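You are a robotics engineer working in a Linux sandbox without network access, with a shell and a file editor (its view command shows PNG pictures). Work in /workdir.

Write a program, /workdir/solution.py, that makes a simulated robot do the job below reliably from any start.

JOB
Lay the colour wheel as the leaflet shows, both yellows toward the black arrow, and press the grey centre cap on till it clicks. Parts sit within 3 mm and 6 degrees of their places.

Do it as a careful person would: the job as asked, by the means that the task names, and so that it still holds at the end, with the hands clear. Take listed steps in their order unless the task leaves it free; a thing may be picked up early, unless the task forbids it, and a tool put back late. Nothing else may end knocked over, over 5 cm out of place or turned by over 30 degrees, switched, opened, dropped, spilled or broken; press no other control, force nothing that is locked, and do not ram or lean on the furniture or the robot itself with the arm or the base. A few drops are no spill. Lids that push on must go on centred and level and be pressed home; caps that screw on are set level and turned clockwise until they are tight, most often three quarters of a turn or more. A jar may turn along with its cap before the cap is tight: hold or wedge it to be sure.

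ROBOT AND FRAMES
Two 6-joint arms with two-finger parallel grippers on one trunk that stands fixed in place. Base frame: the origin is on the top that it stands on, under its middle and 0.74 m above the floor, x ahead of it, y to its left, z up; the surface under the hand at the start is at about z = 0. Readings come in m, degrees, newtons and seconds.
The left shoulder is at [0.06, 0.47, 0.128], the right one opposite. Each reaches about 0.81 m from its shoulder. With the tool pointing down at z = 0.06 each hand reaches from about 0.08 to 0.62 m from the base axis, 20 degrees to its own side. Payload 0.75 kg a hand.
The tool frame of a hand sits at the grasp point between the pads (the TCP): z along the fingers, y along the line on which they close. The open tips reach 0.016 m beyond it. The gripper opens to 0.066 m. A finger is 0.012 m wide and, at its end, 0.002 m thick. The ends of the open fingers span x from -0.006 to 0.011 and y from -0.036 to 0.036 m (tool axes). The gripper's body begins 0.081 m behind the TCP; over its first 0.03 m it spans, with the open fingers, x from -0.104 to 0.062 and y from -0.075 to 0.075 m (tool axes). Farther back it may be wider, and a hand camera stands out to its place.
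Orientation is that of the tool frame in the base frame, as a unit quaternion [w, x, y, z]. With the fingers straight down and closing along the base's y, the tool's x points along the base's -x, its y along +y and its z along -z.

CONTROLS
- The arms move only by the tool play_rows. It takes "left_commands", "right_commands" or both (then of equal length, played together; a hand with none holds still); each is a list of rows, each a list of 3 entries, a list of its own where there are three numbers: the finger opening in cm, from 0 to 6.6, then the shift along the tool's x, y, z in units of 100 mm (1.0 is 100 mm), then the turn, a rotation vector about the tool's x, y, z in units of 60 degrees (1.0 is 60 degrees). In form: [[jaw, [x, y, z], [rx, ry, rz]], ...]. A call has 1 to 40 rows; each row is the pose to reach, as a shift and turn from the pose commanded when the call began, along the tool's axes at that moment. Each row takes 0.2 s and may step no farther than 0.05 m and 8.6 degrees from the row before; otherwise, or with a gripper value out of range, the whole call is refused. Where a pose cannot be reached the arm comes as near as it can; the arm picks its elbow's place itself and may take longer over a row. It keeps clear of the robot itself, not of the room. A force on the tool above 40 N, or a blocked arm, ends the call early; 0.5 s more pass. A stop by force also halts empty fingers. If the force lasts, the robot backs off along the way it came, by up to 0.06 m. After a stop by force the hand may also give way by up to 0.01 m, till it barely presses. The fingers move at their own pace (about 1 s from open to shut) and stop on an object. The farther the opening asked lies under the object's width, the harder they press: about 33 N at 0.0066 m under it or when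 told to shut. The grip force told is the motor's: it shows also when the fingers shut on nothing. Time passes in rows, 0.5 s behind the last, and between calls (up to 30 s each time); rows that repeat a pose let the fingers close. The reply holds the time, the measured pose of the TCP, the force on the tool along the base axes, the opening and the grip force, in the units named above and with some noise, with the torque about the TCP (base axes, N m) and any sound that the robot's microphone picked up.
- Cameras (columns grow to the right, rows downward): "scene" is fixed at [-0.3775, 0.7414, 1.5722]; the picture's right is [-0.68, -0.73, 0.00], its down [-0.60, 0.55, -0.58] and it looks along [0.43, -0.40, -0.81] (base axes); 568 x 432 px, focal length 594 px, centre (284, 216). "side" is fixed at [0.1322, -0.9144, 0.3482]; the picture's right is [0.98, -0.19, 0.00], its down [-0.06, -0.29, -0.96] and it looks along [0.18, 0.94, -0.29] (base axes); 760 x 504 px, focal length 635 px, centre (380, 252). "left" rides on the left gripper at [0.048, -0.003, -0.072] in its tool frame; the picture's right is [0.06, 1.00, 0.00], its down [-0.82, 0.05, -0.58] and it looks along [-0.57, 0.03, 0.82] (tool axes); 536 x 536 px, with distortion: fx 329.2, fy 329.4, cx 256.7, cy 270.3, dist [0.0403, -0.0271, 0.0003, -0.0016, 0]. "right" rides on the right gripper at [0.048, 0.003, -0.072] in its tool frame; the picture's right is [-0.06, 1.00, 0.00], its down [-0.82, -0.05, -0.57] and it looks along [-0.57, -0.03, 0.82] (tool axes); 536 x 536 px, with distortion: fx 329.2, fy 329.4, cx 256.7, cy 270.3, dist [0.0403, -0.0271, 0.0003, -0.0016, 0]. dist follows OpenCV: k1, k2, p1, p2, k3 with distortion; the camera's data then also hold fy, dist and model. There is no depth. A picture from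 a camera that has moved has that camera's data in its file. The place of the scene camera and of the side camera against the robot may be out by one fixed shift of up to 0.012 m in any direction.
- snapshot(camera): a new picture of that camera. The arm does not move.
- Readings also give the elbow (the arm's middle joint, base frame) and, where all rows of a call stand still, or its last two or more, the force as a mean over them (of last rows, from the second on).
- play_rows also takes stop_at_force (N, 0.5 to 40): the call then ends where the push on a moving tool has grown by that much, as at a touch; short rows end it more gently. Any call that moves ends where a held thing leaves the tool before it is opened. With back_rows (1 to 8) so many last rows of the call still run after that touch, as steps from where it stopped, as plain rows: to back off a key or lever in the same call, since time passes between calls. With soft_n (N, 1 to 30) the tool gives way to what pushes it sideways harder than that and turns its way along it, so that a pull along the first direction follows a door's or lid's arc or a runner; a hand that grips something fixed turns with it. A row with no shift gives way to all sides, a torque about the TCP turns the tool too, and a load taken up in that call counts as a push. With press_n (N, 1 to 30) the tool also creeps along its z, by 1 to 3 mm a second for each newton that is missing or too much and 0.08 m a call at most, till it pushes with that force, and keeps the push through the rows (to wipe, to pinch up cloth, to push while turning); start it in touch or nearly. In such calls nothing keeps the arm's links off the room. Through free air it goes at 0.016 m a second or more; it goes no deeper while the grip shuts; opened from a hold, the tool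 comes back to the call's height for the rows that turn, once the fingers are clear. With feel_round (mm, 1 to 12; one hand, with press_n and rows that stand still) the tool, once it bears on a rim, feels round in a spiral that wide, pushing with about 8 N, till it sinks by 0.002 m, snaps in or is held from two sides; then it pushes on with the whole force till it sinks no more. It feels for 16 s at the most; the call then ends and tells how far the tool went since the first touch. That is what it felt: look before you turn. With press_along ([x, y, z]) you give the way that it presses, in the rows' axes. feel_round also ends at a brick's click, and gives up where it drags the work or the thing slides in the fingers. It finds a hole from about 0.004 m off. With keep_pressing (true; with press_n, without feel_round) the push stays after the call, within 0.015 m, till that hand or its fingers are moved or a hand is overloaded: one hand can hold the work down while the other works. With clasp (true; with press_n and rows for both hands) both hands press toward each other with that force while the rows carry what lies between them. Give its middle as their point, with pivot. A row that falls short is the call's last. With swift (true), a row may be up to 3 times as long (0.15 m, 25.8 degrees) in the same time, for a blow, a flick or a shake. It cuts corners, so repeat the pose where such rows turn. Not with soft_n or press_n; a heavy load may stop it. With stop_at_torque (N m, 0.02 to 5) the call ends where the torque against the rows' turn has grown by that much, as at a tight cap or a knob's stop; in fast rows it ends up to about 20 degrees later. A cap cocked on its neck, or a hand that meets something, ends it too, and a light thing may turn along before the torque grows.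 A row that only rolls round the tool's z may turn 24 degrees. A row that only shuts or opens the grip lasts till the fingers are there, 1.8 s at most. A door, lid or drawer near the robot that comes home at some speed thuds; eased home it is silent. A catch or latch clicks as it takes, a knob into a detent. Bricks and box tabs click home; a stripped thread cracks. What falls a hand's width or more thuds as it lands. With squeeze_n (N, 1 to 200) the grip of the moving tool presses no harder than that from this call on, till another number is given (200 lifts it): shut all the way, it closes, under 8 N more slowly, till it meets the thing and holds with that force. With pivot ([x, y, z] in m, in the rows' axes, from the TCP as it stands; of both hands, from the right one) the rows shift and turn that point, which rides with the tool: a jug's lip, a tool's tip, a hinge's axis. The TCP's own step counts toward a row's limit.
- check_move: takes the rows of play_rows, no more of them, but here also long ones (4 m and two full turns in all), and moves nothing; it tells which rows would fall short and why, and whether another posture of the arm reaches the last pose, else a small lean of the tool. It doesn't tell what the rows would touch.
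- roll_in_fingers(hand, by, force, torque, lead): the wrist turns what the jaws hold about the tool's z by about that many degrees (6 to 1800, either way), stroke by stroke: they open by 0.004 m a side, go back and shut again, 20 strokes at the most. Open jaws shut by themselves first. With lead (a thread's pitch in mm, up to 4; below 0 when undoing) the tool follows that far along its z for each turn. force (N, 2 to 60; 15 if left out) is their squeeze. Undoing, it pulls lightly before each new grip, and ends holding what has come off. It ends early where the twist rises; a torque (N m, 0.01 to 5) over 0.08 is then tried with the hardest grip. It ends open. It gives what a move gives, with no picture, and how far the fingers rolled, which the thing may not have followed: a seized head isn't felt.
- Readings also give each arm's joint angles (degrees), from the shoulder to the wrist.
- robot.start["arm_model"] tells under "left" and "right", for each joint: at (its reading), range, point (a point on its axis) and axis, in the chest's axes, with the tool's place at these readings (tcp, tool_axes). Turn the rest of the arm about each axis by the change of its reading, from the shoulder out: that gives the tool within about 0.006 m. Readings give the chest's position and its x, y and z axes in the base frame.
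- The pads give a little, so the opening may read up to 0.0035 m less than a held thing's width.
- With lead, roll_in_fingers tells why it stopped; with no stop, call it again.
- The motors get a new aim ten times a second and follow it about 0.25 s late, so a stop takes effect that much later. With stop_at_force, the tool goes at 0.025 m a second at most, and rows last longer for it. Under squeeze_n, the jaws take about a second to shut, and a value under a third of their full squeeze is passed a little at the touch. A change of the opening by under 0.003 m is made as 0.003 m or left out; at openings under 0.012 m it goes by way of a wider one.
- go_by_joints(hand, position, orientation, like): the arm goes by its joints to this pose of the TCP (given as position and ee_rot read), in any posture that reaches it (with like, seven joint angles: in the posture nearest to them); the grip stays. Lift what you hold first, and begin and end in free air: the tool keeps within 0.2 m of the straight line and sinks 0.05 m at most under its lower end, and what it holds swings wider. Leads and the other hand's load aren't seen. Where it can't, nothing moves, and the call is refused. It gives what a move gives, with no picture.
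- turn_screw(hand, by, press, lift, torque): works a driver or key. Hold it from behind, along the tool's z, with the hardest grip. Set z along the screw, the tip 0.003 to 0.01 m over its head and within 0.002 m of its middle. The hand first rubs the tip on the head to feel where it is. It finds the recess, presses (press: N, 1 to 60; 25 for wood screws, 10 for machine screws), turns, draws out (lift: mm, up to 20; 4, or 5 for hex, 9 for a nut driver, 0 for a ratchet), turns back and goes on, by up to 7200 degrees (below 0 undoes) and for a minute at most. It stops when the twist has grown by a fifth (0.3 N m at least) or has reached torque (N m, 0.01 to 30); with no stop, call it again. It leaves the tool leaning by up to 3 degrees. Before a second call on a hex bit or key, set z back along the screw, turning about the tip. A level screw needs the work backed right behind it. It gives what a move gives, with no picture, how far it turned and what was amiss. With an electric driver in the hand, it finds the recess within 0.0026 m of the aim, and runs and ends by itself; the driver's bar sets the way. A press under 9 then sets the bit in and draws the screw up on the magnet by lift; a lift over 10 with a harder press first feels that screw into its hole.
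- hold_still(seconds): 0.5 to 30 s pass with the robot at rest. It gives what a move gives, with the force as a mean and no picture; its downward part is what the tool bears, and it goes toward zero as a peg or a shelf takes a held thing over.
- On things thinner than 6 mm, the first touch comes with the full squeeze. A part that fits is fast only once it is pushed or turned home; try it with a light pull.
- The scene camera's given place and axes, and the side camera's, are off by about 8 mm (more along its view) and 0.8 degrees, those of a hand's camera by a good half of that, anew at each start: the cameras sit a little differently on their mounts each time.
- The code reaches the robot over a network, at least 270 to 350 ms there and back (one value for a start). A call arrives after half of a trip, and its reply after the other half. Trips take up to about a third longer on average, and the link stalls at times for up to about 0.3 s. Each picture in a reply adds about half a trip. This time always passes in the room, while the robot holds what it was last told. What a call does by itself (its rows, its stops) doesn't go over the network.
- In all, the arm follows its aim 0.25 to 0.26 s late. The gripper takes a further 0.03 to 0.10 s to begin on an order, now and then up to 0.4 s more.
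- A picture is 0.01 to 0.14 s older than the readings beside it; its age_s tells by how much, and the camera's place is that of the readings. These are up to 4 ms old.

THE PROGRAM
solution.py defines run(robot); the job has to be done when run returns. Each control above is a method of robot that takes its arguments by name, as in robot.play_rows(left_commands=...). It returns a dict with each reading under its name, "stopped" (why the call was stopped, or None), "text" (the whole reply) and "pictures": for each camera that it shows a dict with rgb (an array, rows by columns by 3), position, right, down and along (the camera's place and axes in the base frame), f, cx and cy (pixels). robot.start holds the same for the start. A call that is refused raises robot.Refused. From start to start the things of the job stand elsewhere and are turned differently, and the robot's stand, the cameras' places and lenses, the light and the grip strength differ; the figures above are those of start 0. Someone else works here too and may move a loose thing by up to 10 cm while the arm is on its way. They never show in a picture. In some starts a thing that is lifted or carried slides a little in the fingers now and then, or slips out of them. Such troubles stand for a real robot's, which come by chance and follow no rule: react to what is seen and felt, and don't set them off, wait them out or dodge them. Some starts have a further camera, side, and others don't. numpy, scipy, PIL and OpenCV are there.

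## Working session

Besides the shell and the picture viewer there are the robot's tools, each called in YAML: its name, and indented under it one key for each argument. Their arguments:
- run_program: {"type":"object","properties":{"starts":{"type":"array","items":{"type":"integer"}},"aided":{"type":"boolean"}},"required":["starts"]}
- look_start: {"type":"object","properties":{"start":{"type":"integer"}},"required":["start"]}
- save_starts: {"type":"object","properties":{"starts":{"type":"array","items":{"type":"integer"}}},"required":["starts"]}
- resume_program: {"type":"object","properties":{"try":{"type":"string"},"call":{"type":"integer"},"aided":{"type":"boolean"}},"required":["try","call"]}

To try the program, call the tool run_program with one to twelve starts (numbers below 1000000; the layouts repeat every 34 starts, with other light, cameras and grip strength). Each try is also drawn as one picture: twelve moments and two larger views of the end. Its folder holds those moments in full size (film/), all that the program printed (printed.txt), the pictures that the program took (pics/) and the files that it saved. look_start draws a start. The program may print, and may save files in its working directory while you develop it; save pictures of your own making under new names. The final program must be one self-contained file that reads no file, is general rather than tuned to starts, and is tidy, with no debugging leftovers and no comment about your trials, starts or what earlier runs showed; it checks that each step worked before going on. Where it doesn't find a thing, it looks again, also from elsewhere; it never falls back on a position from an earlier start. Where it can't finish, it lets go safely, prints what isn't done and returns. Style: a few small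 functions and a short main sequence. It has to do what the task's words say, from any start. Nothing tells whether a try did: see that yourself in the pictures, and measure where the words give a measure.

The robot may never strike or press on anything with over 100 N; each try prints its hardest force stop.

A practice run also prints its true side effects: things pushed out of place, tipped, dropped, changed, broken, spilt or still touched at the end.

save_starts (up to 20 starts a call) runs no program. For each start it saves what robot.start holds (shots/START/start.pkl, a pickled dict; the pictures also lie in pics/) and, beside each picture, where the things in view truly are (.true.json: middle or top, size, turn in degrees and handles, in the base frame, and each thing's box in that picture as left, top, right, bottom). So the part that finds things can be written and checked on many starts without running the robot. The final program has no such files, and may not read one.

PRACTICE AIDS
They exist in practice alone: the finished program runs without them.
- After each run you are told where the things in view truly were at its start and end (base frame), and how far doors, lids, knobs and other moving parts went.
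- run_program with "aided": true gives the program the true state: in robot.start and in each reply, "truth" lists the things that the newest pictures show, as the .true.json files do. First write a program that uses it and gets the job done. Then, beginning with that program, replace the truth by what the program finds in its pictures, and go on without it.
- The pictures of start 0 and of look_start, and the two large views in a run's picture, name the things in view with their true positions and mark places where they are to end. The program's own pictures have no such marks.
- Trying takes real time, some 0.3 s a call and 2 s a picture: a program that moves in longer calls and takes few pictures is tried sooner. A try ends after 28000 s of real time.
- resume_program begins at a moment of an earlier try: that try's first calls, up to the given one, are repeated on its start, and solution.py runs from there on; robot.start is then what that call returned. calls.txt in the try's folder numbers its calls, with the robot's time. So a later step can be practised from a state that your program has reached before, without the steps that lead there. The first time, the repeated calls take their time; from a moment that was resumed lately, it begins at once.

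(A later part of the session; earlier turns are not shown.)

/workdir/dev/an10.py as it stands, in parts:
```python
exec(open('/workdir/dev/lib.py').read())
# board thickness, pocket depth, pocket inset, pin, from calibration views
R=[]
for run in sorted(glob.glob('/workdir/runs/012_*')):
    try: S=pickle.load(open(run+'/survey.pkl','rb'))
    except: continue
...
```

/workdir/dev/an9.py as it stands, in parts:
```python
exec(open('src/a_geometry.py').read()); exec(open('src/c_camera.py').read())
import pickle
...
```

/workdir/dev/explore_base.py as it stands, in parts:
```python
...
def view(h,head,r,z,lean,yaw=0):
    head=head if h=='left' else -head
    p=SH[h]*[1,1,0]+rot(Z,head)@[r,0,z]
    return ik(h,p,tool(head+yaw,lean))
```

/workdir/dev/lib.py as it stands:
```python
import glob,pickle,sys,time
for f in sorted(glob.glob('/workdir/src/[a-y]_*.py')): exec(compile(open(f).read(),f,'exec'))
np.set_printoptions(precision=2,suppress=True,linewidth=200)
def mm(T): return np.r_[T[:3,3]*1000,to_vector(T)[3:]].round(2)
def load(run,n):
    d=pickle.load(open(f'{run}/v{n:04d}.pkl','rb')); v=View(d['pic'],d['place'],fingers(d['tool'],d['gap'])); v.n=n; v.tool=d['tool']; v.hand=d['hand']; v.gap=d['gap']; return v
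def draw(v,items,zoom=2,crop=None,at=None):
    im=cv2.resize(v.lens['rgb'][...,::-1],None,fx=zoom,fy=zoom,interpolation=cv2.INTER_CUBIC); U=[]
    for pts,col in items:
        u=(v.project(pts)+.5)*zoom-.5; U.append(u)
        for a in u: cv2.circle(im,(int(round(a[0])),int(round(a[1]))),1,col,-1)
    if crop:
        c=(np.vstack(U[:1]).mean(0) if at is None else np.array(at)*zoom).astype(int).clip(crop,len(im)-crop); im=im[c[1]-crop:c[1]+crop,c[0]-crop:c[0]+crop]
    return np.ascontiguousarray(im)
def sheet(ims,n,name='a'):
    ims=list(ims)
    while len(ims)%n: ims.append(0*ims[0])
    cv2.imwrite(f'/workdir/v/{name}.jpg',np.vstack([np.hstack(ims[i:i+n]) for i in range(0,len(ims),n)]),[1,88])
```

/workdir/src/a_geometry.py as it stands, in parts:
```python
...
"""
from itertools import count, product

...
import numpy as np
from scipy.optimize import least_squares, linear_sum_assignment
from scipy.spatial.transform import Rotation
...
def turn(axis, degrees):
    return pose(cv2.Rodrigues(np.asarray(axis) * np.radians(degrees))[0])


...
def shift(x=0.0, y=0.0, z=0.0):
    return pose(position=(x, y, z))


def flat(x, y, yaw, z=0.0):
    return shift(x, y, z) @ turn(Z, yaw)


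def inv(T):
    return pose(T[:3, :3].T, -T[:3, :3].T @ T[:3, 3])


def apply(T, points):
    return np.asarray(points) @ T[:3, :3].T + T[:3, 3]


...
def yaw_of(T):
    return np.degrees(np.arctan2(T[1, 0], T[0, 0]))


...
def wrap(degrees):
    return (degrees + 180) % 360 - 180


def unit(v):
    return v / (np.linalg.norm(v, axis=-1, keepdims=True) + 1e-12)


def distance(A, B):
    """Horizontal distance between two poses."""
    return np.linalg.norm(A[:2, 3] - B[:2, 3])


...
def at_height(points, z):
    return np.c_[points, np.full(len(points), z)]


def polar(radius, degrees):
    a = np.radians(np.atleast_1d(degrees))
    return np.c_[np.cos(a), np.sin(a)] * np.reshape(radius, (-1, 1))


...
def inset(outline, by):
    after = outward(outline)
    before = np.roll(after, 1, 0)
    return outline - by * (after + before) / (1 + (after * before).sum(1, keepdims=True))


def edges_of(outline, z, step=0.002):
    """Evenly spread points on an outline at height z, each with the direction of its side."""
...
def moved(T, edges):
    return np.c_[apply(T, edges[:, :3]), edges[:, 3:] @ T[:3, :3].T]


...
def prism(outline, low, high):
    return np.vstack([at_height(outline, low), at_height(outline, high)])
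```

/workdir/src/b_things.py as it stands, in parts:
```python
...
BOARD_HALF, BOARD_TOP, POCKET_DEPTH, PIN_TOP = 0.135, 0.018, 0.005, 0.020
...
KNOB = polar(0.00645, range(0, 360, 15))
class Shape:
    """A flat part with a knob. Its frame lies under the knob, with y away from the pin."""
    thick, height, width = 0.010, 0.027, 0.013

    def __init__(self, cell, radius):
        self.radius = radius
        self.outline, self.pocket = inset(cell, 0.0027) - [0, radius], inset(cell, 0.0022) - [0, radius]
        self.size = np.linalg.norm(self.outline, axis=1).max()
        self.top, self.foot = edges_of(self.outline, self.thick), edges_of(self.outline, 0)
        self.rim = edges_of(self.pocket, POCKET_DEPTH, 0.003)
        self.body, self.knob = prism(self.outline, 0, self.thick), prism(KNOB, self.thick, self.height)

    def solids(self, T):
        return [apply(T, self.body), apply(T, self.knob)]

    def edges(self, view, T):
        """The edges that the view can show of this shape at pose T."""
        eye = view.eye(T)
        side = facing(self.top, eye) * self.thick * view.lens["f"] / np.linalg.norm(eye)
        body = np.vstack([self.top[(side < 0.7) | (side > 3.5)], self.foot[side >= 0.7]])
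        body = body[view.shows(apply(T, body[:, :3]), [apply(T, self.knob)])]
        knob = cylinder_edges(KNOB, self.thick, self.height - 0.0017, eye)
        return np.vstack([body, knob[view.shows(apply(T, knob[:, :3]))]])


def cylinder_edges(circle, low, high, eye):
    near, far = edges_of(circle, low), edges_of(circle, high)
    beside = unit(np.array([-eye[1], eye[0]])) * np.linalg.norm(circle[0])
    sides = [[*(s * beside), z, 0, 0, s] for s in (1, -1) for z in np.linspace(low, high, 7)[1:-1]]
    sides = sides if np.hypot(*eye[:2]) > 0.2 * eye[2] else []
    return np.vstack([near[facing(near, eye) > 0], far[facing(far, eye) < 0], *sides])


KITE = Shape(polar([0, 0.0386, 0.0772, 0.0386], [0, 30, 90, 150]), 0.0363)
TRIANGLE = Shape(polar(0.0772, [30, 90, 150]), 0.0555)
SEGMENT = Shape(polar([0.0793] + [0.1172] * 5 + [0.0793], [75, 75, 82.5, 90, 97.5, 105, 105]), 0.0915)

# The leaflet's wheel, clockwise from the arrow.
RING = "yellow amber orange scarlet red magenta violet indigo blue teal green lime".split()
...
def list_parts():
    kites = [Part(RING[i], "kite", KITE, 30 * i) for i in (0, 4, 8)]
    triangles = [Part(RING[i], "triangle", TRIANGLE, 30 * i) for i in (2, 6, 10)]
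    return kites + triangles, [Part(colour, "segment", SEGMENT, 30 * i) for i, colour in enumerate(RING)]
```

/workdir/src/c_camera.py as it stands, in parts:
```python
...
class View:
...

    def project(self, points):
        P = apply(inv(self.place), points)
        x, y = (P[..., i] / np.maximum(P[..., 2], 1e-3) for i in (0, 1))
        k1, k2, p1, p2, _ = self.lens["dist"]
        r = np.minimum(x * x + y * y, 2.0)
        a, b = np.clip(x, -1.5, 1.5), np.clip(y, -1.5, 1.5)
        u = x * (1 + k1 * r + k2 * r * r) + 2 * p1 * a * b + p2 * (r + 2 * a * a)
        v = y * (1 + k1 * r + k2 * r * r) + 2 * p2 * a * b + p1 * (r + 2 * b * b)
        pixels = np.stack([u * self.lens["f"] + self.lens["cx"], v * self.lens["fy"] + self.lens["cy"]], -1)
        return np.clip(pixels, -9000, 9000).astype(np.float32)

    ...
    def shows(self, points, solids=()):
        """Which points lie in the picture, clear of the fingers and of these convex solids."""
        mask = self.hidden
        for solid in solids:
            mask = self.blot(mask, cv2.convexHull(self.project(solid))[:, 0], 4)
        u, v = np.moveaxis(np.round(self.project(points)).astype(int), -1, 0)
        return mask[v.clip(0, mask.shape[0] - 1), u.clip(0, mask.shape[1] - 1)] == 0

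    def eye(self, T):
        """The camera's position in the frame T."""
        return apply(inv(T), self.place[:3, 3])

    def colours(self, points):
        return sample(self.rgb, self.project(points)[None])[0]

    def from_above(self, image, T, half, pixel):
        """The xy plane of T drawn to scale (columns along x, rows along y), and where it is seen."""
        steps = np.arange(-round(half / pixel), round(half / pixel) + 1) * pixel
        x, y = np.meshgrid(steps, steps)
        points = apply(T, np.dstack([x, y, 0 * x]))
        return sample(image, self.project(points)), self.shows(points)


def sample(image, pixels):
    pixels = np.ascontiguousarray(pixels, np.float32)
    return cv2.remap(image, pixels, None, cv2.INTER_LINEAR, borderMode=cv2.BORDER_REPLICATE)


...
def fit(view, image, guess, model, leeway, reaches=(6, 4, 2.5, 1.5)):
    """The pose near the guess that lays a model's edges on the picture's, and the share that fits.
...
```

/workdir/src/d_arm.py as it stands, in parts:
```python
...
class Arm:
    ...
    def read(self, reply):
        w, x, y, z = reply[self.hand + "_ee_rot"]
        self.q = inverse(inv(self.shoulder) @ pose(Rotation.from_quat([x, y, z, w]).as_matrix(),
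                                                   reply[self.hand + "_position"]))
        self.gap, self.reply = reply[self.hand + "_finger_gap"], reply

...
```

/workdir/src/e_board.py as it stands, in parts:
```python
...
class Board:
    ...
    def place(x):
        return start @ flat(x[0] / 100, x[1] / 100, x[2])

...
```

View /workdir/v/a.jpg

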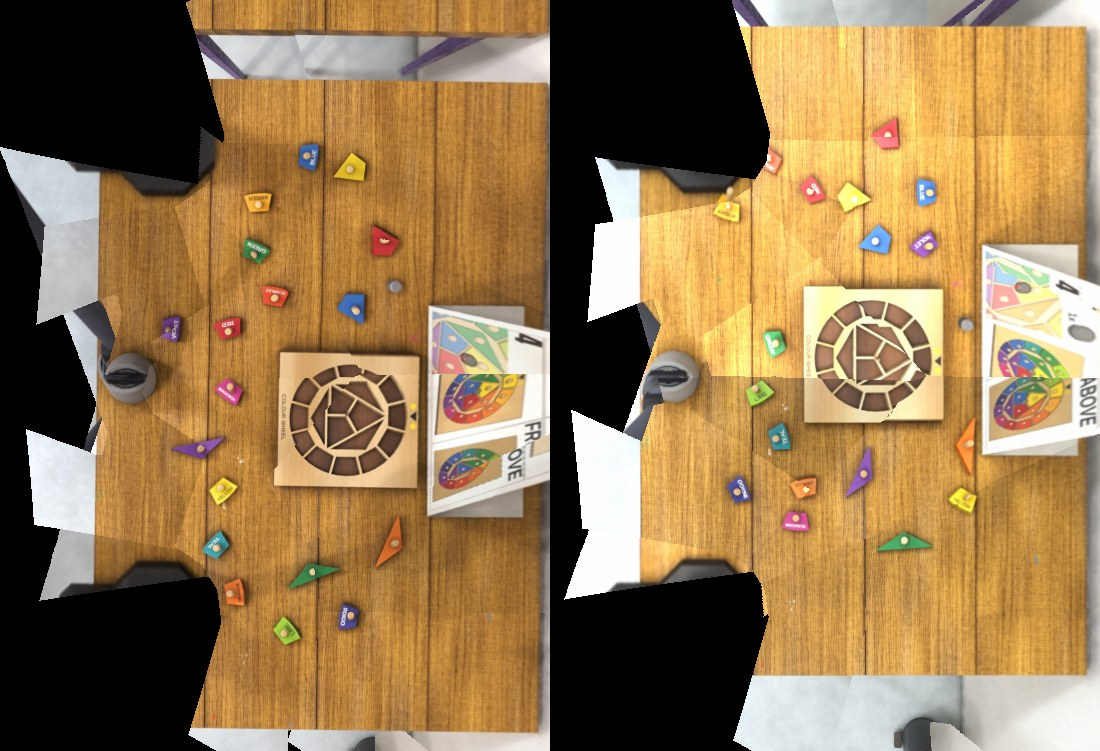

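```bash
cd /workdir; sed -i 's/^BOARD_HALF, BOARD_TOP, POCKET_DEPTH, PIN_TOP = .*/BOARD_HALF, BOARD_TOP, POCKET_DEPTH, PIN_TOP = 0.1352, 0.020, 0.006, 0.018/' src/b_things.py
python - <<'E'
s=open('/workdir/src/b_things.py').read()
s=s.replace('''        self.body, self.knob = prism(self.outline, 0, self.thick), prism(KNOB, self.thick, self.height)
''','''        self.body, self.knob = prism(self.outline, 0, self.thick), prism(KNOB, self.thick, self.height)
        self.face = edges_of(inset(self.outline, 0.003), self.thick)[:, :3]
''')
open('/workdir/src/b_things.py','w').write(s)
E
cat > src/f_finding.py <<'E'
# ---------------------------------------------------------------- finding the parts

def contrast(view):
    """The picture in colours scaled so that the table's grain and the noise count for little."""
    steps = np.stack([cv2.Sobel(view.rgb, -1, *d) / 8 for d in ((1, 0), (0, 1))])[:, view.hidden == 0].reshape(-1, 3)[::7]
    for _ in range(3):
        W = np.linalg.inv(np.linalg.cholesky(steps.T @ steps / len(steps) + 0.15 * np.eye(3)))
        size = np.linalg.norm(steps @ W.T, axis=1)
        steps = steps[size < np.percentile(size, 88)]
    return (view.rgb @ W.T).astype(np.float32)


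def edge_field(view, plane, half, pixel):
    """For each place on a plane, the doubled direction of the edge there, if there is one."""
    image, seen = view.from_above(contrast(view), plane, half, pixel / 2)
    image = cv2.GaussianBlur(image, (0, 0), 1)
    gx, gy = (cv2.Sobel(image, -1, *d) / 8 for d in ((1, 0), (0, 1)))
    xx, yy, xy = (gx * gx).sum(2), (gy * gy).sum(2), (gx * gy).sum(2)
    field = np.dstack([yy - xx, -2 * xy]) * (seen / (xx + yy + 9))[..., None]
    return np.ascontiguousarray(cv2.GaussianBlur(field, (0, 0), 1)[::2, ::2], np.float32)


def outline_matches(field, shape, yaws, pixel, number):
    """The best few places (x, y from the field's middle, yaw) for the shape's top outline."""
    half = int(shape.size / pixel) + 1
    padded, scores = np.pad(field, ((half, half), (half, half), (0, 0))), []
    for yaw in yaws:
        edges, template = moved(turn(Z, yaw), shape.top), np.zeros((2 * half + 1, 2 * half + 1, 2), np.float32)
        column, row = (np.round(edges[:, :2] / pixel).astype(int) + half).T
        np.add.at(template, (row, column), np.c_[edges[:, 3] ** 2 - edges[:, 4] ** 2, 2 * edges[:, 3] * edges[:, 4]])
        scores.append(cv2.matchTemplate(padded, template, cv2.TM_CCORR) / len(edges))
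    scores = np.array(scores)
    best = scores.max(0)
    peaks = np.argwhere((best == cv2.dilate(best, np.ones((7, 7)))) & (best > 0.2))
    peaks = sorted(peaks.tolist(), key=lambda at: -best[tuple(at)])[:number]
    middle = (len(field) - 1) / 2
    return [((c - middle) * pixel, (r - middle) * pixel, yaws[scores[:, r, c].argmax()], best[r, c]) for r, c in peaks]


E
cat > dev/an11.py <<'E'
exec(open('/workdir/dev/lib.py').read())
SH={'kite':KITE,'triangle':TRIANGLE,'segment':SEGMENT}
D=[]
for run in sorted(glob.glob('/workdir/runs/012_*')):
    try: S=pickle.load(open(run+'/survey.pkl','rb'))
    except: continue
    tr={}
    for t in S['truth']:
        if 'board' in t['name']: off=S['board']@inv(flat(*t['centre'][:2],t['yaw'],S['board'][2,3])); continue
        sh=SH[t['name'].split()[1]]; mid=(sh.outline.max(0)+sh.outline.min(0))/2
        tr[t['name']]=(sh,flat(*t['centre'][:2],t['yaw'])@shift(*-mid))
    t0=time.time()
    for n in S['out']['left']+S['out']['right']:
        v=load(run,n); v.place=shift(z=.002)@v.place
        c=v.place[:3,3]+v.place[:3,2]*v.place[2,3]/-v.place[2,2]; plane=shift(c[0],c[1],.01)
        F=edge_field(v,plane,.34,.002)
        for kind,sh in SH.items():
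            for x,y,yaw,sc in outline_matches(F,sh,range(0,360,5),.002,12):
                T=flat(c[0]+x,c[1]+y,yaw)
                if abs(apply(inv(S['board']),T[:3,3])[:2]).max()<.14: continue
                T2,share=fit(v,v.rgb,T,lambda T:sh.edges(v,T),(.005,.003,1,5),(3,2,1.5))
                name=[k for k,(s,P) in tr.items() if distance(off@P,T2)<.02]
                good=bool(name) and tr[name[0]][0] is sh and abs(wrap(yaw_of(T2)-yaw_of(tr[name[0]][1])))<8
                pts=apply(T2,sh.face); col=v.colours(pts); vis=v.shows(pts).mean()
                tab=np.median(v.rgb[v.hidden==0][::50],0)
                ring=v.colours(apply(T2,at_height(polar(sh.size+.012,range(0,360,6)),0)))
                D.append(dict(run=run[-7:],n=n,hand=v.hand,kind=kind,sc=sc,share=share,name=name[0] if name else '',good=good,T=T2,col=col,vis=vis,tab=tab,ring=ring,dist=np.linalg.norm(v.eye(T2)),knob=v.colours(apply(T2,[[0,0,.027]]))[0],nedge=len(sh.edges(v,T2))))
    print(run,time.time()-t0,[ (k,sum(d['good'] and d['name']==k and d['run']==run[-7:] and d['vis']>.9 for d in D)) for k in tr if sum(d['good'] and d['name']==k and d['run']==run[-7:] and d['vis']>.9 for d in D)<3],flush=True)
pickle.dump(D,open('/workdir/dev/an11.pkl','wb'))
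E
time python dev/an11.py
```

```text
/workdir/runs/012_start12 51.79498791694641 []
/workdir/runs/012_start19 50.215675830841064 []
/workdir/runs/012_start20 50.06782793998718 [('yellow segment', np.int64(2)), ('red segment', np.int64(2)), ('violet segment', np.int64(1))]
/workdir/runs/012_start24 47.83802080154419 [('indigo segment', np.int64(2)), ('blue segment', np.int64(2))]
/workdir/runs/012_start31 48.39785885810852 [('violet triangle', np.int64(2))]
/workdir/runs/012_start32 47.04964256286621 [('orange triangle', np.int64(2)), ('yellow segment', np.int64(2)), ('amber segment', np.int64(1)), ('scarlet segment', np.int64(0))]
/workdir/runs/012_start7 48.316237688064575 [('orange triangle', np.int64(2)), ('green triangle', np.int64(2)), ('orange segment', np.int64(2)), ('violet segment', np.int64(2))]
real	5m44.167s
user	5m55.299s
sys	0m1.759s
```

```bash
cd /workdir; cat > dev/an12.py <<'E'
exec(open('/workdir/dev/lib.py').read())
D=pickle.load(open('/workdir/dev/an11.pkl','rb'))
def hue(c):
    r,g,b=c; return np.degrees(np.arctan2(3**.5*(g-b),2*r-g-b))
for d in D:
    m=np.median(d['col'],0); d['m']=m
    d['even']=np.mean(np.linalg.norm(d['col']-m,axis=1)<.12*np.linalg.norm(m))
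    n=m/d['tab']; d['n3']=n
    d['diff']=np.degrees(np.arccos(np.clip(unit(m)@unit(np.median(d['ring'],0)),-1,1)))
G=[d for d in D if d['good'] and d['vis']>.9]
B=[d for d in D if not d['good'] and d['vis']>.9]
for k in('sc','share','even','diff','dist'):
    print(k,'good',np.percentile([d[k] for d in G],[1,5,25,50,90]),'noname',np.percentile([d[k] for d in B if not d['name']],[50,90,95,99]),'wrong',np.percentile([d[k] for d in B if d['name']],[50,90,99,100]))
print(len(G),len(B))
for k in sorted({d['name'] for d in G}):
    g=[d for d in G if d['name']==k]
    print(k.ljust(17),len(g),'sc',np.percentile([d['sc'] for d in g],[0,10,50]),'share',np.percentile([d['share'] for d in g],[0,10,50]),'diff',np.percentile([d['diff'] for d in g],[0,50]),'hue',np.percentile([hue(d['m']) for d in g],[0,10,50,90,100]).round(),'nhue',np.percentile([hue(d['n3']*[160,112,45]) for d in g],[0,10,50,90,100]).round(),np.median([d['n3']*[160,112,45] for d in g],0).round())
print(np.percentile([d['tab'] for d in G],[0,50,100],axis=0))
B=[d for d in B if d['share']>.7 and not(d['kind']=='segment' and 70<hue(d['m'])%360<200 and d['diff']>10)]
print(len(B))
ims=[]
for d in sorted(B,key=lambda d:-d['share']*d['sc'])[:48]:
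    run=glob.glob('/workdir/runs/012*'+d['run'])[0]; v=load(run,d['n']); v.place=shift(z=.002)@v.place; sh={'kite':KITE,'triangle':TRIANGLE,'segment':SEGMENT}[d['kind']]
    im=draw(v,[(apply(d['T'],sh.edges(v,d['T'])[::2,:3]),(0,255,0))],2,80); cv2.putText(im,'%.2f %.2f %.2f %d'%(d['sc'],d['share'],d['even'],d['diff']),(0,12),0,.42,(255,255,255)); ims.append(im)
sheet(ims,8)
E
python dev/an12.py
```

```text
sc good [0.54 0.66 0.8  0.86 0.91] noname [0.55 0.65 0.73 0.9 ] wrong [0.56 0.63 0.7  0.73]
share good [0.44 0.63 0.79 0.89 0.99] noname [0.49 0.63 0.68 0.92] wrong [0.43 0.55 0.63 0.7 ]
even good [0.2  0.62 0.83 0.88 1.  ] noname [0.68 0.97 1.   1.  ] wrong [0.44 0.73 1.   1.  ]
diff good [ 2.73  4.75  9.42 18.86 40.93] noname [ 6.38 18.38 24.29 35.88] wrong [18.04 35.95 44.24 46.51]
dist good [0.35 0.35 0.39 0.41 0.55] noname [0.49 0.62 0.64 0.66] wrong [0.41 0.5  0.62 0.68]
425 3118
amber segment     25 sc [0.59 0.72 0.83] share [0.57 0.61 0.78] diff [2.54 4.82] hue [35. 37. 39. 54. 57.] nhue [36. 37. 39. 50. 51.] [213. 149.  41.]
blue kite         37 sc [0.62 0.83 0.9 ] share [0.65 0.83 0.97] diff [35.71 42.24] hue [-149. -146. -141. -139. -138.] nhue [-176. -162. -155. -150. -149.] [ 63.  99. 124.]
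blue segment      28 sc [0.76 0.79 0.86] share [0.67 0.74 0.94] diff [34.85 41.31] hue [-148. -148. -142. -140. -136.] nhue [-171. -167. -157. -150. -148.] [ 62.  96. 119.]
green triangle    28 sc [0.55 0.75 0.85] share [0.28 0.71 0.95] diff [24.1  30.47] hue [115. 130. 134. 136. 137.] nhue [ 92. 110. 118. 122. 123.] [ 58. 125.  57.]
indigo segment    28 sc [0.72 0.78 0.89] share [0.73 0.84 0.9 ] diff [25.34 34.23] hue [-118. -118. -116. -111. -109.] nhue [-111. -108. -102.  -81.  -35.] [73. 66. 93.]
magenta segment   31 sc [0.53 0.75 0.91] share [0.45 0.68 0.83] diff [17.17 21.89] hue [-32. -32. -30. -25. -15.] nhue [-18. -17. -12.  -8.  -1.] [177.  65.  91.]
orange segment    22 sc [0.49 0.7  0.83] share [0.59 0.66 0.84] diff [1.68 7.62] hue [21. 22. 23. 28. 31.] nhue [23. 23. 24. 29. 31.] [205. 113.  41.]
orange triangle   23 sc [0.53 0.63 0.74] share [0.43 0.63 0.79] diff [2.15 8.8 ] hue [21. 22. 24. 29. 29.] nhue [22. 23. 25. 29. 30.] [209. 108.  34.]
red kite          36 sc [0.59 0.71 0.87] share [0.65 0.8  0.94] diff [12.63 17.55] hue [-3. -2. -0.  1.  1.] nhue [3. 3. 4. 6. 9.] [173.  51.  41.]
red segment       31 sc [0.56 0.74 0.88] share [0.56 0.78 0.92] diff [11.62 16.7 ] hue [-3. -3. -1.  0.  1.] nhue [2. 3. 5. 7. 7.] [172.  55.  43.]
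scarlet segment   29 sc [0.42 0.67 0.88] share [0.4  0.65 0.85] diff [ 4.74 13.52] hue [ 7.  8.  9. 13. 18.] nhue [11. 12. 13. 17. 23.] [205.  80.  41.]
violet segment    25 sc [0.49 0.75 0.89] share [0.43 0.72 0.9 ] diff [21.46 29.39] hue [-93. -91. -78. -73. -63.] nhue [-61. -59. -39. -32.   1.] [117.  70. 104.]
violet triangle   33 sc [0.65 0.71 0.85] share [0.37 0.73 0.95] diff [22.94 29.19] hue [-87. -85. -81. -72. -47.] nhue [-65. -55. -46. -33. -11.] [117.  68. 104.]
yellow kite       25 sc [0.67 0.77 0.85] share [0.59 0.7  0.83] diff [6.16 8.53] hue [49. 49. 53. 60. 60.] nhue [46. 47. 50. 54. 55.] [205. 168.  37.]
yellow segment    24 sc [0.63 0.66 0.84] share [0.58 0.63 0.79] diff [5.39 7.73] hue [48. 51. 53. 58. 58.] nhue [47. 49. 50. 54. 56.] [220. 186.  43.]
[[138.65  97.19  47.9 ]
 [174.05 126.92  64.95]
 [252.38 213.6  130.85]]
30
```

View /workdir/v/a.jpg

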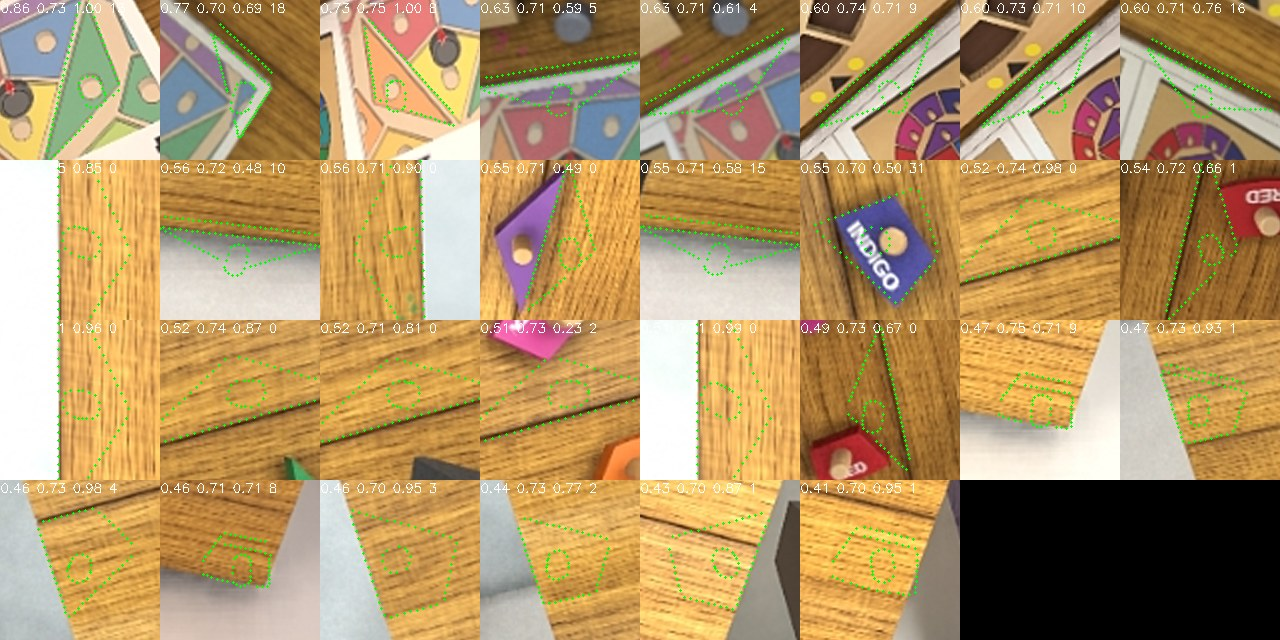

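```bash
cd /workdir; cat > dev/an13.py <<'E'
exec(open('/workdir/dev/lib.py').read())
D=pickle.load(open('/workdir/dev/an11.pkl','rb'))
G=[d for d in D if d['good'] and d['vis']>.9 and d['kind']=='segment' and d['share']>.7]
ims=[]; V={}
for name in RING:
    g=[d for d in G if d['name']==name+' segment']
    if not g: continue
    g=sorted(g,key=lambda d:d['dist']); g=g[:3]+[d for d in g if d['run']=='start32'][:2]+g[-3:]; g=(g+g)[:8]
    for d in g:
        run=glob.glob('/workdir/runs/012*'+d['run'])[0]; v=load(run,d['n']); v.place=shift(z=.002)@v.place
        im,_=v.from_above(v.lens['rgb'].astype(np.float32),d['T']@shift(0,.01,.01),.03,.0004)
        ims.append(im[::-1,:,::-1][30:120].astype(np.uint8))
sheet(ims,8)
import json
ims=[]
for s in range(34):
    st=pickle.load(open(f'/workdir/shots/{s}/start.pkl','rb'))
    if 'side' in st['pictures'] and len(ims)<2: ims.append(st['pictures']['side']['rgb'][...,::-1]); print(s,st['pictures']['side']['position'],ims[-1].shape)
sheet(ims,2,'b')
E
python dev/an13.py
```

```text
0 [ 0.13 -0.91  0.35] (504, 760, 3)
1 [0.01 1.31 0.69] (504, 760, 3)
```

View /workdir/v/a.jpg

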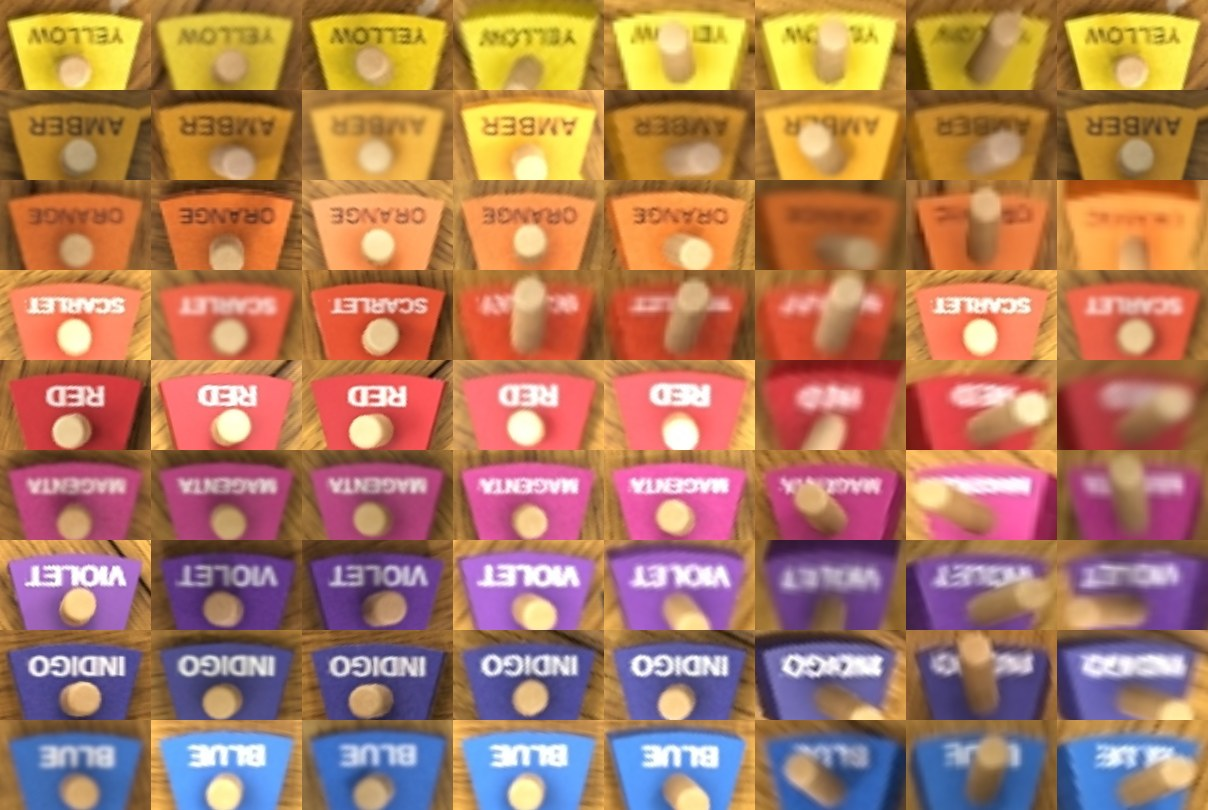

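View /workdir/v/b.jpg

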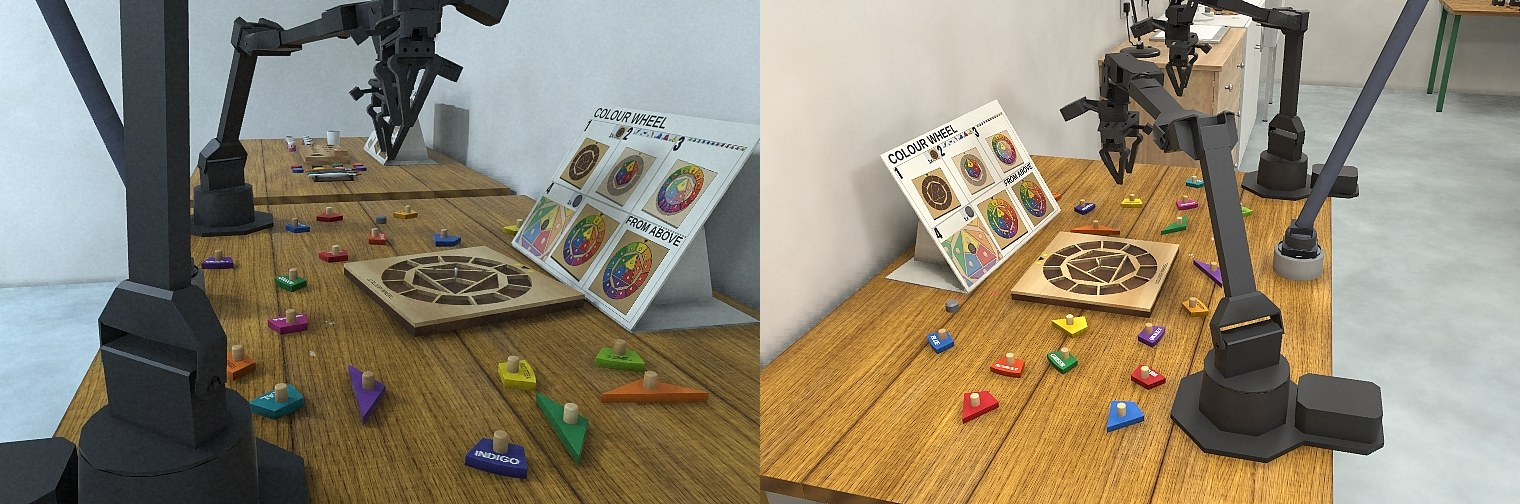

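```bash
cd /workdir; cat > dev/an14.py <<'E'
exec(open('/workdir/dev/lib.py').read())
from PIL import Image,ImageDraw,ImageFont
print(cv2.__version__)
D=pickle.load(open('/workdir/dev/an11.pkl','rb'))
G=[d for d in D if d['good'] and d['vis']>.9 and d['kind']=='segment' and d['share']>.65]
def ink(word,mode):
    if mode=='pil':
        im=Image.new('L',(700,140)); ImageDraw.Draw(im).text((10,10),word.upper(),255,ImageFont.load_default(100),stroke_width=2); a=np.array(im)
    else:
        a=np.zeros((140,700),np.uint8); cv2.putText(a,word.upper(),(10,100),cv2.FONT_HERSHEY_SIMPLEX,3,255,10)
    x,y,w,h=cv2.boundingRect(a); return a[y:y+h,x:x+w]
obs={}
for d in G:
    run=glob.glob('/workdir/runs/012*'+d['run'])[0]; v=load(run,d['n']); v.place=shift(z=.002)@v.place
    x,y=np.meshgrid(np.arange(46,-47,-1)*.0005,.014+np.arange(-14,15)*.0005); P=apply(d['T'],np.dstack([x,y,0*x+.01]))
    g=sample(v.rgb.mean(2),v.project(P)); m=v.shows(P,[apply(d['T'],SEGMENT.knob)])
    d['g']=g; d['mask']=m
    if m.mean()>.95 and d['dist']<.4: obs.setdefault(d['name'].split()[0],[]).append((g-g.mean())/g.std())
ims=[]
for k,o in obs.items():
    m=np.mean(o,0); ims.append(cv2.resize(np.clip(128+m*50,0,255).astype(np.uint8),None,fx=4,fy=4))
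    a=abs(m-np.median(m[[1,-2]]))[:,3:-3]; c=np.where(a[6:-6].max(0)>.5*np.percentile(a,98))[0]; r=np.where(a[:,20:-20].mean(1)>.55*a[:,20:-20].mean(1).max())[0]
    print(k,len(o),(c[-1]-c[0]+1)*.5,(c[-1]+c[0])/2+3,(r[-1]-r[0]+1)*.5,(r[0]+r[-1])/2,[round(ink(k,m).shape[1]/ink(k,m).shape[0],2) for m in('pil','cv')])
for mode in('pil','cv'):
    Tm={}
    for w in RING:
        a=ink(w,mode); H=17; W=a.shape[1]/a.shape[0]*H*(1.04 if mode=='pil' else 1.12); s=min(1,82/W); a=cv2.resize(a,(int(W*s)|1,int(H*s)|1),interpolation=cv2.INTER_AREA)
        t=np.zeros((29,93),np.float32); t[14-len(a)//2:15+len(a)//2,46-a.shape[1]//2:47+a.shape[1]//2]=a
        Tm[w]=cv2.GaussianBlur(t,(0,0),1.6)*(-1 if w in('yellow','amber','orange','lime') else 1)
        if w in obs: ims.append(cv2.resize(np.clip(128+Tm[w]/2,0,255).astype(np.uint8),None,fx=4,fy=4))
    res={}
    for d in G:
        m=d['mask']; sc={w:np.corrcoef(d['g'][m],t[m])[0,1] for w,t in Tm.items()}; k=d['name'].split()[0]; i=RING.index(k)
        res.setdefault(k,[]).append((sc[k],sc[k]-max(sc[RING[i-1]],sc[RING[(i+1)%12]])))
    for k,r in res.items(): r=np.array(r); print(mode,k,np.percentile(r[:,0],[10,50]),np.percentile(r[:,1],[0,10,50]))
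sheet([ims[i+9*j] for i in range(9) for j in range(3)],3)
E
python dev/an14.py
```

```text
4.12.0
blue 9 29.5 45.0 7.5 14.0 [3.19, 3.11]
violet 4 39.5 45.0 8.0 14.5 [4.44, 4.12]
scarlet 5 38.5 45.0 5.5 14.0 [5.61, 5.34]
red 5 23.5 46.0 8.0 13.5 [2.46, 2.34]
magenta 9 39.5 45.0 5.5 14.0 [6.13, 5.54]
amber 6 37.0 45.5 8.0 12.5 [4.54, 4.16]
orange 8 36.5 45.0 9.5 9.0 [5.17, 4.93]
indigo 7 39.0 45.5 7.5 14.0 [4.31, 4.0]
yellow 2 35.0 46.5 10.5 10.0 [5.26, 4.77]
pil yellow [0.56 0.63] [-0.11 -0.02  0.05]
pil amber [0.67 0.72] [0.02 0.05 0.08]
pil blue [0.83 0.89] [0.08 0.2  0.26]
pil violet [0.75 0.84] [-0.03  0.03  0.14]
pil scarlet [0.76 0.82] [0.29 0.34 0.4 ]
pil red [0.85 0.91] [0.15 0.33 0.41]
pil indigo [0.82 0.89] [0.05 0.1  0.16]
pil magenta [0.79 0.85] [-0.13  0.14  0.24]
pil orange [0.62 0.67] [0.04 0.05 0.07]
cv yellow [0.51 0.62] [-0.11 -0.04  0.02]
cv amber [0.71 0.79] [0.03 0.1  0.14]
cv blue [0.81 0.88] [0.08 0.2  0.27]
cv violet [0.73 0.81] [-0.04  0.03  0.12]
cv scarlet [0.75 0.84] [0.28 0.38 0.44]
cv red [0.85 0.91] [0.14 0.29 0.41]
cv indigo [0.8  0.87] [0.05 0.12 0.17]
cv magenta [0.79 0.84] [-0.14  0.14  0.25]
cv orange [0.63 0.68] [0.05 0.05 0.09]
```

```bash
cd /workdir; python - <<'E'
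s=open('src/b_things.py').read()
s=s.replace('''    thick, height, width = 0.010, 0.027, 0.013
''','''    thick, height, width, grip, yaws = 0.010, 0.027, 0.013, 0.0195, range(0, 360, 6)
''')
s=s.replace('''def cylinder_edges(''','''class Cap:
    """The round centre cap. Its frame lies in its underside."""
    thick, height, width, grip, yaws = 0.0145, 0.017, 0.022, 0.0105, [0]
    radius, size = 0, width / 2
    outline = polar(size, range(0, 360, 10))
    top, body = edges_of(outline, thick), prism(outline, 0, height)
    face = at_height(polar(0.005, range(0, 360, 20)), height)

    def solids(self, T):
        return [apply(T, self.body)]

    def edges(self, view, T):
        edges = cylinder_edges(self.outline, 0, self.thick, view.eye(T))
        return edges[view.shows(apply(T, edges[:, :3]))]


def cylinder_edges(''')
a=s.index("# The leaflet's wheel")
s=s[:a]+'''CAP = Cap()

# The leaflet's wheel, clockwise from the arrow: each colour's name and hue.
HUES = {"yellow": 53, "amber": 39, "orange": 23, "scarlet": 9, "red": -1, "magenta": -30, "violet": -78,
        "indigo": -116, "blue": -142, "teal": -180, "green": 134, "lime": 82}
RING = list(HUES)


class Part:
    def __init__(self, colour, kind, shape, clockwise=0, sunk=POCKET_DEPTH):
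        self.name, self.colour, self.shape = f"{colour} {kind}", colour, shape
        self.seat = turn(Z, -clockwise) @ shift(0, shape.radius, -sunk)
        self.pose, self.seated = None, False


def list_steps():
    """The leaflet's steps: the inner six, the ring of twelve, the cap."""
    kites = [Part(RING[i], "kite", KITE, 30 * i) for i in (0, 4, 8)]
    triangles = [Part(RING[i], "triangle", TRIANGLE, 30 * i) for i in (2, 6, 10)]
    ring = [Part(colour, "segment", SEGMENT, 30 * i) for i, colour in enumerate(RING)]
    return kites + triangles, ring, [Part("grey", "cap", CAP, sunk=POCKET_DEPTH - Shape.thick)]


'''
s=s.replace("0.0915)\n\nCAP","0.0915)\nCAP")
open('src/b_things.py','w').write(s)

s=open('src/c_camera.py').read()
s=s.replace('''    def project(self, points):''','''    @cached_property
    def contrast(self):
        """The picture in colours scaled so that wood grain and noise count for little."""
        steps = np.vstack([cv2.Sobel(self.rgb, -1, *d)[self.hidden == 0][::7] / 8 for d in ((1, 0), (0, 1))])
        for _ in range(3):
            W = np.linalg.inv(np.linalg.cholesky(steps.T @ steps / len(steps) + 0.15 * np.eye(3)))
            size = np.linalg.norm(steps @ W.T, axis=1)
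            steps = steps[size <= np.percentile(size, 88)]
        return (self.rgb @ W.T).astype(np.float32)

    def project(self, points):''')
open('src/c_camera.py','w').write(s)
s=open('src/a_geometry.py').read().replace('from itertools','from collections import namedtuple\nfrom functools import cache, cached_property\nfrom itertools').replace('least_squares, ','')
open('src/a_geometry.py','w').write(s)

s=open('src/f_finding.py').read()
a=s.index('def contrast'); b=s.index('def edge_field')
s=s[:a]+'''Sighting = namedtuple("Sighting", "shape pose weight doubts")
PIXEL = 0.002


'''+s[b:]
s=s.replace('contrast(view)','view.contrast').replace('plane, half, pixel):','plane, half):').replace('yaws, pixel, number','yaws, number').replace('pixel / 2','PIXEL / 2').replace('/ pixel','/ PIXEL').replace('* pixel','* PIXEL')
s=s.replace("def outline_matches(field, shape, yaws, number):","def outline_matches(field, shape, yaws, least, number):").replace("best > 0.2","best > least")
s=s.replace('(x, y from the field\'s middle, yaw)','(x, y from the field\'s middle, yaw, score)')
s+='''@cache
def printed(word):
    """A segment's label as it is printed, in pixels of half a millimetre."""
    ink = cv2.putText(np.zeros((140, 700), np.uint8), word.upper(), (10, 100), cv2.FONT_HERSHEY_SIMPLEX, 3, 255, 10)
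    x, y, w, h = cv2.boundingRect(ink)
    across = min(39, round(9.5 * w / h))
    up = round(0.88 * across * h / w)
    ink = cv2.resize(ink[y:y + h, x:x + w], (2 * across + 1, 2 * up + 1), interpolation=cv2.INTER_AREA)
    ink = cv2.GaussianBlur(np.pad(ink.astype(np.float32), ((12 - up,), (43 - across,))), (0, 0), 1.6)
    return -ink if word in ("yellow", "amber", "orange", "lime") else ink


def read_label(view, T):
    """How much the label of the segment at pose T looks like each colour's name."""
    x, y = np.meshgrid(0.0004 + np.arange(43, -44, -1) / 2000, 0.014 + np.arange(-12, 13) / 2000)
    points = apply(T, np.dstack([x, y, 0 * x + SEGMENT.thick]))
    seen = view.shows(points, [apply(T, SEGMENT.knob)])

    def letters(image):
        image = image - image[seen].sum() / max(1, seen.sum())
        return unit((image - 0.7 * (image * seen).mean(1, keepdims=True))[seen])

    label = letters(sample(view.rgb.mean(2), view.project(points)))
    return {word: seen.mean() * (label @ letters(printed(word))) for word in RING}


def doubts_about(view, shape, T):
    """For each colour, how much speaks against it; None if no such thing lies at pose T."""
    points = apply(T, shape.face)
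    colours = view.colours(points)[view.shows(points)]
    if len(colours) < 0.3 * len(points):
        return None
    r, g, b = face = np.median(colours, 0)
    if np.mean(np.linalg.norm(colours - face, axis=1) < 0.16 * np.linalg.norm(face)) < 0.5:
        return None
    if shape is CAP:
        return {"grey": 0.0} if np.ptp(face) < 0.25 * face.max() and 0.3 < face.max() / np.median(view.rgb[:200, :, 0]) < 1.1 else None
    knob = apply(T, [[0, 0, shape.height]])
    if view.shows(knob)[0] and view.colours(knob).min() < face.min() + 12:
        return None
    hue, clipped = np.degrees(np.arctan2(3 ** 0.5 * (g - b), 2 * r - g - b)), face.max() > 248
    label = read_label(view, T) if shape is SEGMENT else dict.fromkeys(RING, 0)
    slack = {colour: (16 if clipped else 9) if -10 < HUES[colour] < 60 else 18 for colour in RING}
    return {colour: min(12, (wrap(hue - HUES[colour]) / slack[colour]) ** 2) + 8 * (max(label.values()) - label[colour])
            for colour in RING}


def sightings_in(view, shapes, around, reach, yaws=None, leeway=(0.005, 0.004, 0.7, 5), least=0.5):
    """Things of these shapes that lie within reach of a pose, in its plane."""
    found, fields = [], {}
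    for shape in shapes:
        if shape.thick not in fields:
            fields[shape.thick] = edge_field(view, around @ shift(z=shape.thick), reach + max(s.size for s in shapes))
        matches = outline_matches(fields[shape.thick], shape, yaws or shape.yaws, least, 4 + int(40 * reach))
        for x, y, yaw, score in matches:
            T = around @ flat(x, y, yaw)
            if max(abs(x), abs(y)) > reach or doubts_about(view, shape, T) is None:
                continue
            pixels = 0.0016 * view.lens["f"] / np.linalg.norm(view.eye(T))
            T, share = fit(view, view.contrast, T, lambda T: shape.edges(view, T), leeway, (1 + 2 * pixels, 1 + pixels, 2, 1.5))
            doubts = doubts_about(view, shape, T)
            if share > 0.5 and doubts:
                found.append(Sighting(shape, T, score * share, doubts))
    return found


'''
open('src/f_finding.py','w').write(s)
E
cat > dev/an15.py <<'E'
exec(open('/workdir/dev/lib.py').read())
SH={'kite':KITE,'triangle':TRIANGLE,'segment':SEGMENT}
D=[]
for run in sorted(glob.glob('/workdir/runs/012_*'))[int(sys.argv[1])::2]:
    try: S=pickle.load(open(run+'/survey.pkl','rb'))
    except: continue
    tr={}
    for t in S['truth']:
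        if 'board' in t['name']: off=S['board']@inv(flat(*t['centre'][:2],t['yaw'],S['board'][2,3])); continue
        sh=SH[t['name'].split()[1]]; mid=(sh.outline.max(0)+sh.outline.min(0))/2
        tr[t['name']]=(sh,flat(*t['centre'][:2],t['yaw'])@shift(*-mid))
    t0=time.time()
    for n in S['out']['left']+S['out']['right']:
        v=load(run,n); v.place=shift(z=.002)@v.place
        c=v.place[:3,3]+v.place[:3,2]*v.place[2,3]/-v.place[2,2]
        for s in sightings_in(v,[KITE,TRIANGLE,SEGMENT,CAP],shift(c[0],c[1]),.25):
            name=[k for k,(sh,P) in tr.items() if distance(off@P,s.pose)<.02]
            good=bool(name) and tr[name[0]][0] is s.shape and abs(wrap(yaw_of(s.pose)-yaw_of(tr[name[0]][1])))<8
            kind=[k for k in SH if SH[k] is s.shape]
            D.append(dict(run=run,n=n,kind=kind[0] if kind else 'cap',T=s.pose,w=s.weight,doubts=s.doubts,name=name[0] if name else '',good=good,board=S['board'],face=np.median(v.colours(apply(s.pose,s.shape.face)),0)))
    print(run,time.time()-t0,[(k,c) for k in tr if (c:=sum(d['good'] and d['name']==k and d['run']==run for d in D))<2],flush=True)
pickle.dump(D,open('/workdir/dev/an15_%s.pkl'%sys.argv[1],'wb'))
E
export OMP_NUM_THREADS=1 OPENBLAS_NUM_THREADS=1; python dev/an15.py 0 & python dev/an15.py 1; wait
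cat > dev/an16.py <<'E'
exec(open('/workdir/dev/lib.py').read())
D=sum((pickle.load(open('/workdir/dev/an15_%d.pkl'%i,'rb')) for i in(0,1)),[])
G=[d for d in D if d['good']]
for k in sorted({d['name'] for d in G}):
    g=[d for d in G if d['name']==k]; c=k.split()[0]
    print(k.ljust(17),len(g),'w',np.percentile([d['w'] for d in g],[0,10,50]),'doubt',np.percentile([d['doubts'][c] for d in g],[50,90,100]),'margin',np.percentile([min(x for kk,x in d['doubts'].items() if kk!=c)-d['doubts'][c] for d in g],[0,10,50]))
def hue(c):
    r,g,b=c; return np.degrees(np.arctan2(3**.5*(g-b),2*r-g-b))
B=[]
for d in D:
    if d['good']: continue
    c=min(d['doubts'],key=d['doubts'].get); d['c']=c
    if not(d['kind']=='segment' and c in('teal','green','lime') and not d['name'] and d['w']>.45): B.append(d)
for c in('teal','green','lime'): print(c,np.percentile([(hue(d['face'])%360,d['doubts'][c]) for d in D if d.get('c')==c and d['kind']=='segment' and d['w']>.45],[0,50,100],axis=0).T)
print(len(B)); ims=[]
for d in sorted(B,key=lambda d:-d['w'])[:72]:
    v=load(d['run'],d['n']); v.place=shift(z=.002)@v.place; sh={'kite':KITE,'triangle':TRIANGLE,'segment':SEGMENT,'cap':CAP}[d['kind']]
    im=draw(v,[(apply(d['T'],sh.edges(v,d['T'])[::2,:3]),(0,255,0))],2,56); cv2.putText(im,'%.2f %s %.1f'%(d['w'],d['c'][:3],d['doubts'][d['c']]),(0,12),0,.42,(255,255,255)); ims.append(im)
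sheet(ims,12)
E
python dev/an16.py
```

```text
/workdir/runs/012_start19 37.774046421051025 []
/workdir/runs/012_start12 37.78828835487366 []
/workdir/runs/012_start20 36.37930083274841 [('violet segment', 1)]
/workdir/runs/012_start24 36.54715394973755 []
/workdir/runs/012_start31 37.92772817611694 []
/workdir/runs/012_start32 38.477566957473755 [('amber segment', 0), ('scarlet segment', 0)]
/workdir/runs/012_start7 38.34519362449646 []
amber segment     24 w [0.45 0.5  0.69] doubt [0.03 0.8  1.24] margin [1.05 2.49 4.07]
blue kite         33 w [0.45 0.59 0.77] doubt [0.01 0.07 0.16] margin [1.37 1.52 2.11]
blue segment      27 w [0.48 0.59 0.72] doubt [0.02 0.1  0.13] margin [4.07 4.16 6.02]
green triangle    26 w [0.33 0.57 0.79] doubt [0.01 0.04 0.06] margin [5.71 6.   6.65]
indigo segment    21 w [0.54 0.62 0.77] doubt [0.01 0.03 0.06] margin [2.52 3.   5.24]
magenta segment   27 w [0.48 0.59 0.8 ] doubt [0.01 0.05 0.11] margin [7.46 7.86 9.27]
orange segment    20 w [0.44 0.56 0.71] doubt [0.01 0.09 0.19] margin [2.27 2.68 3.82]
orange triangle   24 w [0.45 0.52 0.65] doubt [0.02 0.07 0.14] margin [0.26 0.47 2.06]
red kite          33 w [0.46 0.58 0.71] doubt [0.01 0.03 0.07] margin [0.31 0.35 1.  ]
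red segment       28 w [0.48 0.52 0.69] doubt [0.   0.04 0.07] margin [2.82 3.65 5.15]
scarlet segment   25 w [0.49 0.58 0.77] doubt [0.01 0.07 0.16] margin [3.63 4.8  5.53]
violet segment    24 w [0.47 0.58 0.71] doubt [0.02 0.47 0.63] margin [3.57 4.23 6.9 ]
violet triangle   30 w [0.46 0.61 0.73] doubt [0.05 0.17 0.47] margin [2.28 2.81 3.63]
yellow kite       28 w [0.48 0.53 0.68] doubt [0.06 0.19 0.24] margin [0.5  0.76 1.32]
yellow segment    26 w [0.42 0.47 0.69] doubt [0.05 0.18 0.55] margin [1.2  1.53 2.6 ]
teal [[178.34 182.81 186.55]
 [  0.     0.03   0.13]]
green [[127.41 131.85 142.89]
 [  0.     0.04   0.24]]
lime [[70.78 78.08 80.42]
 [ 0.01  0.05  0.39]]
166
```

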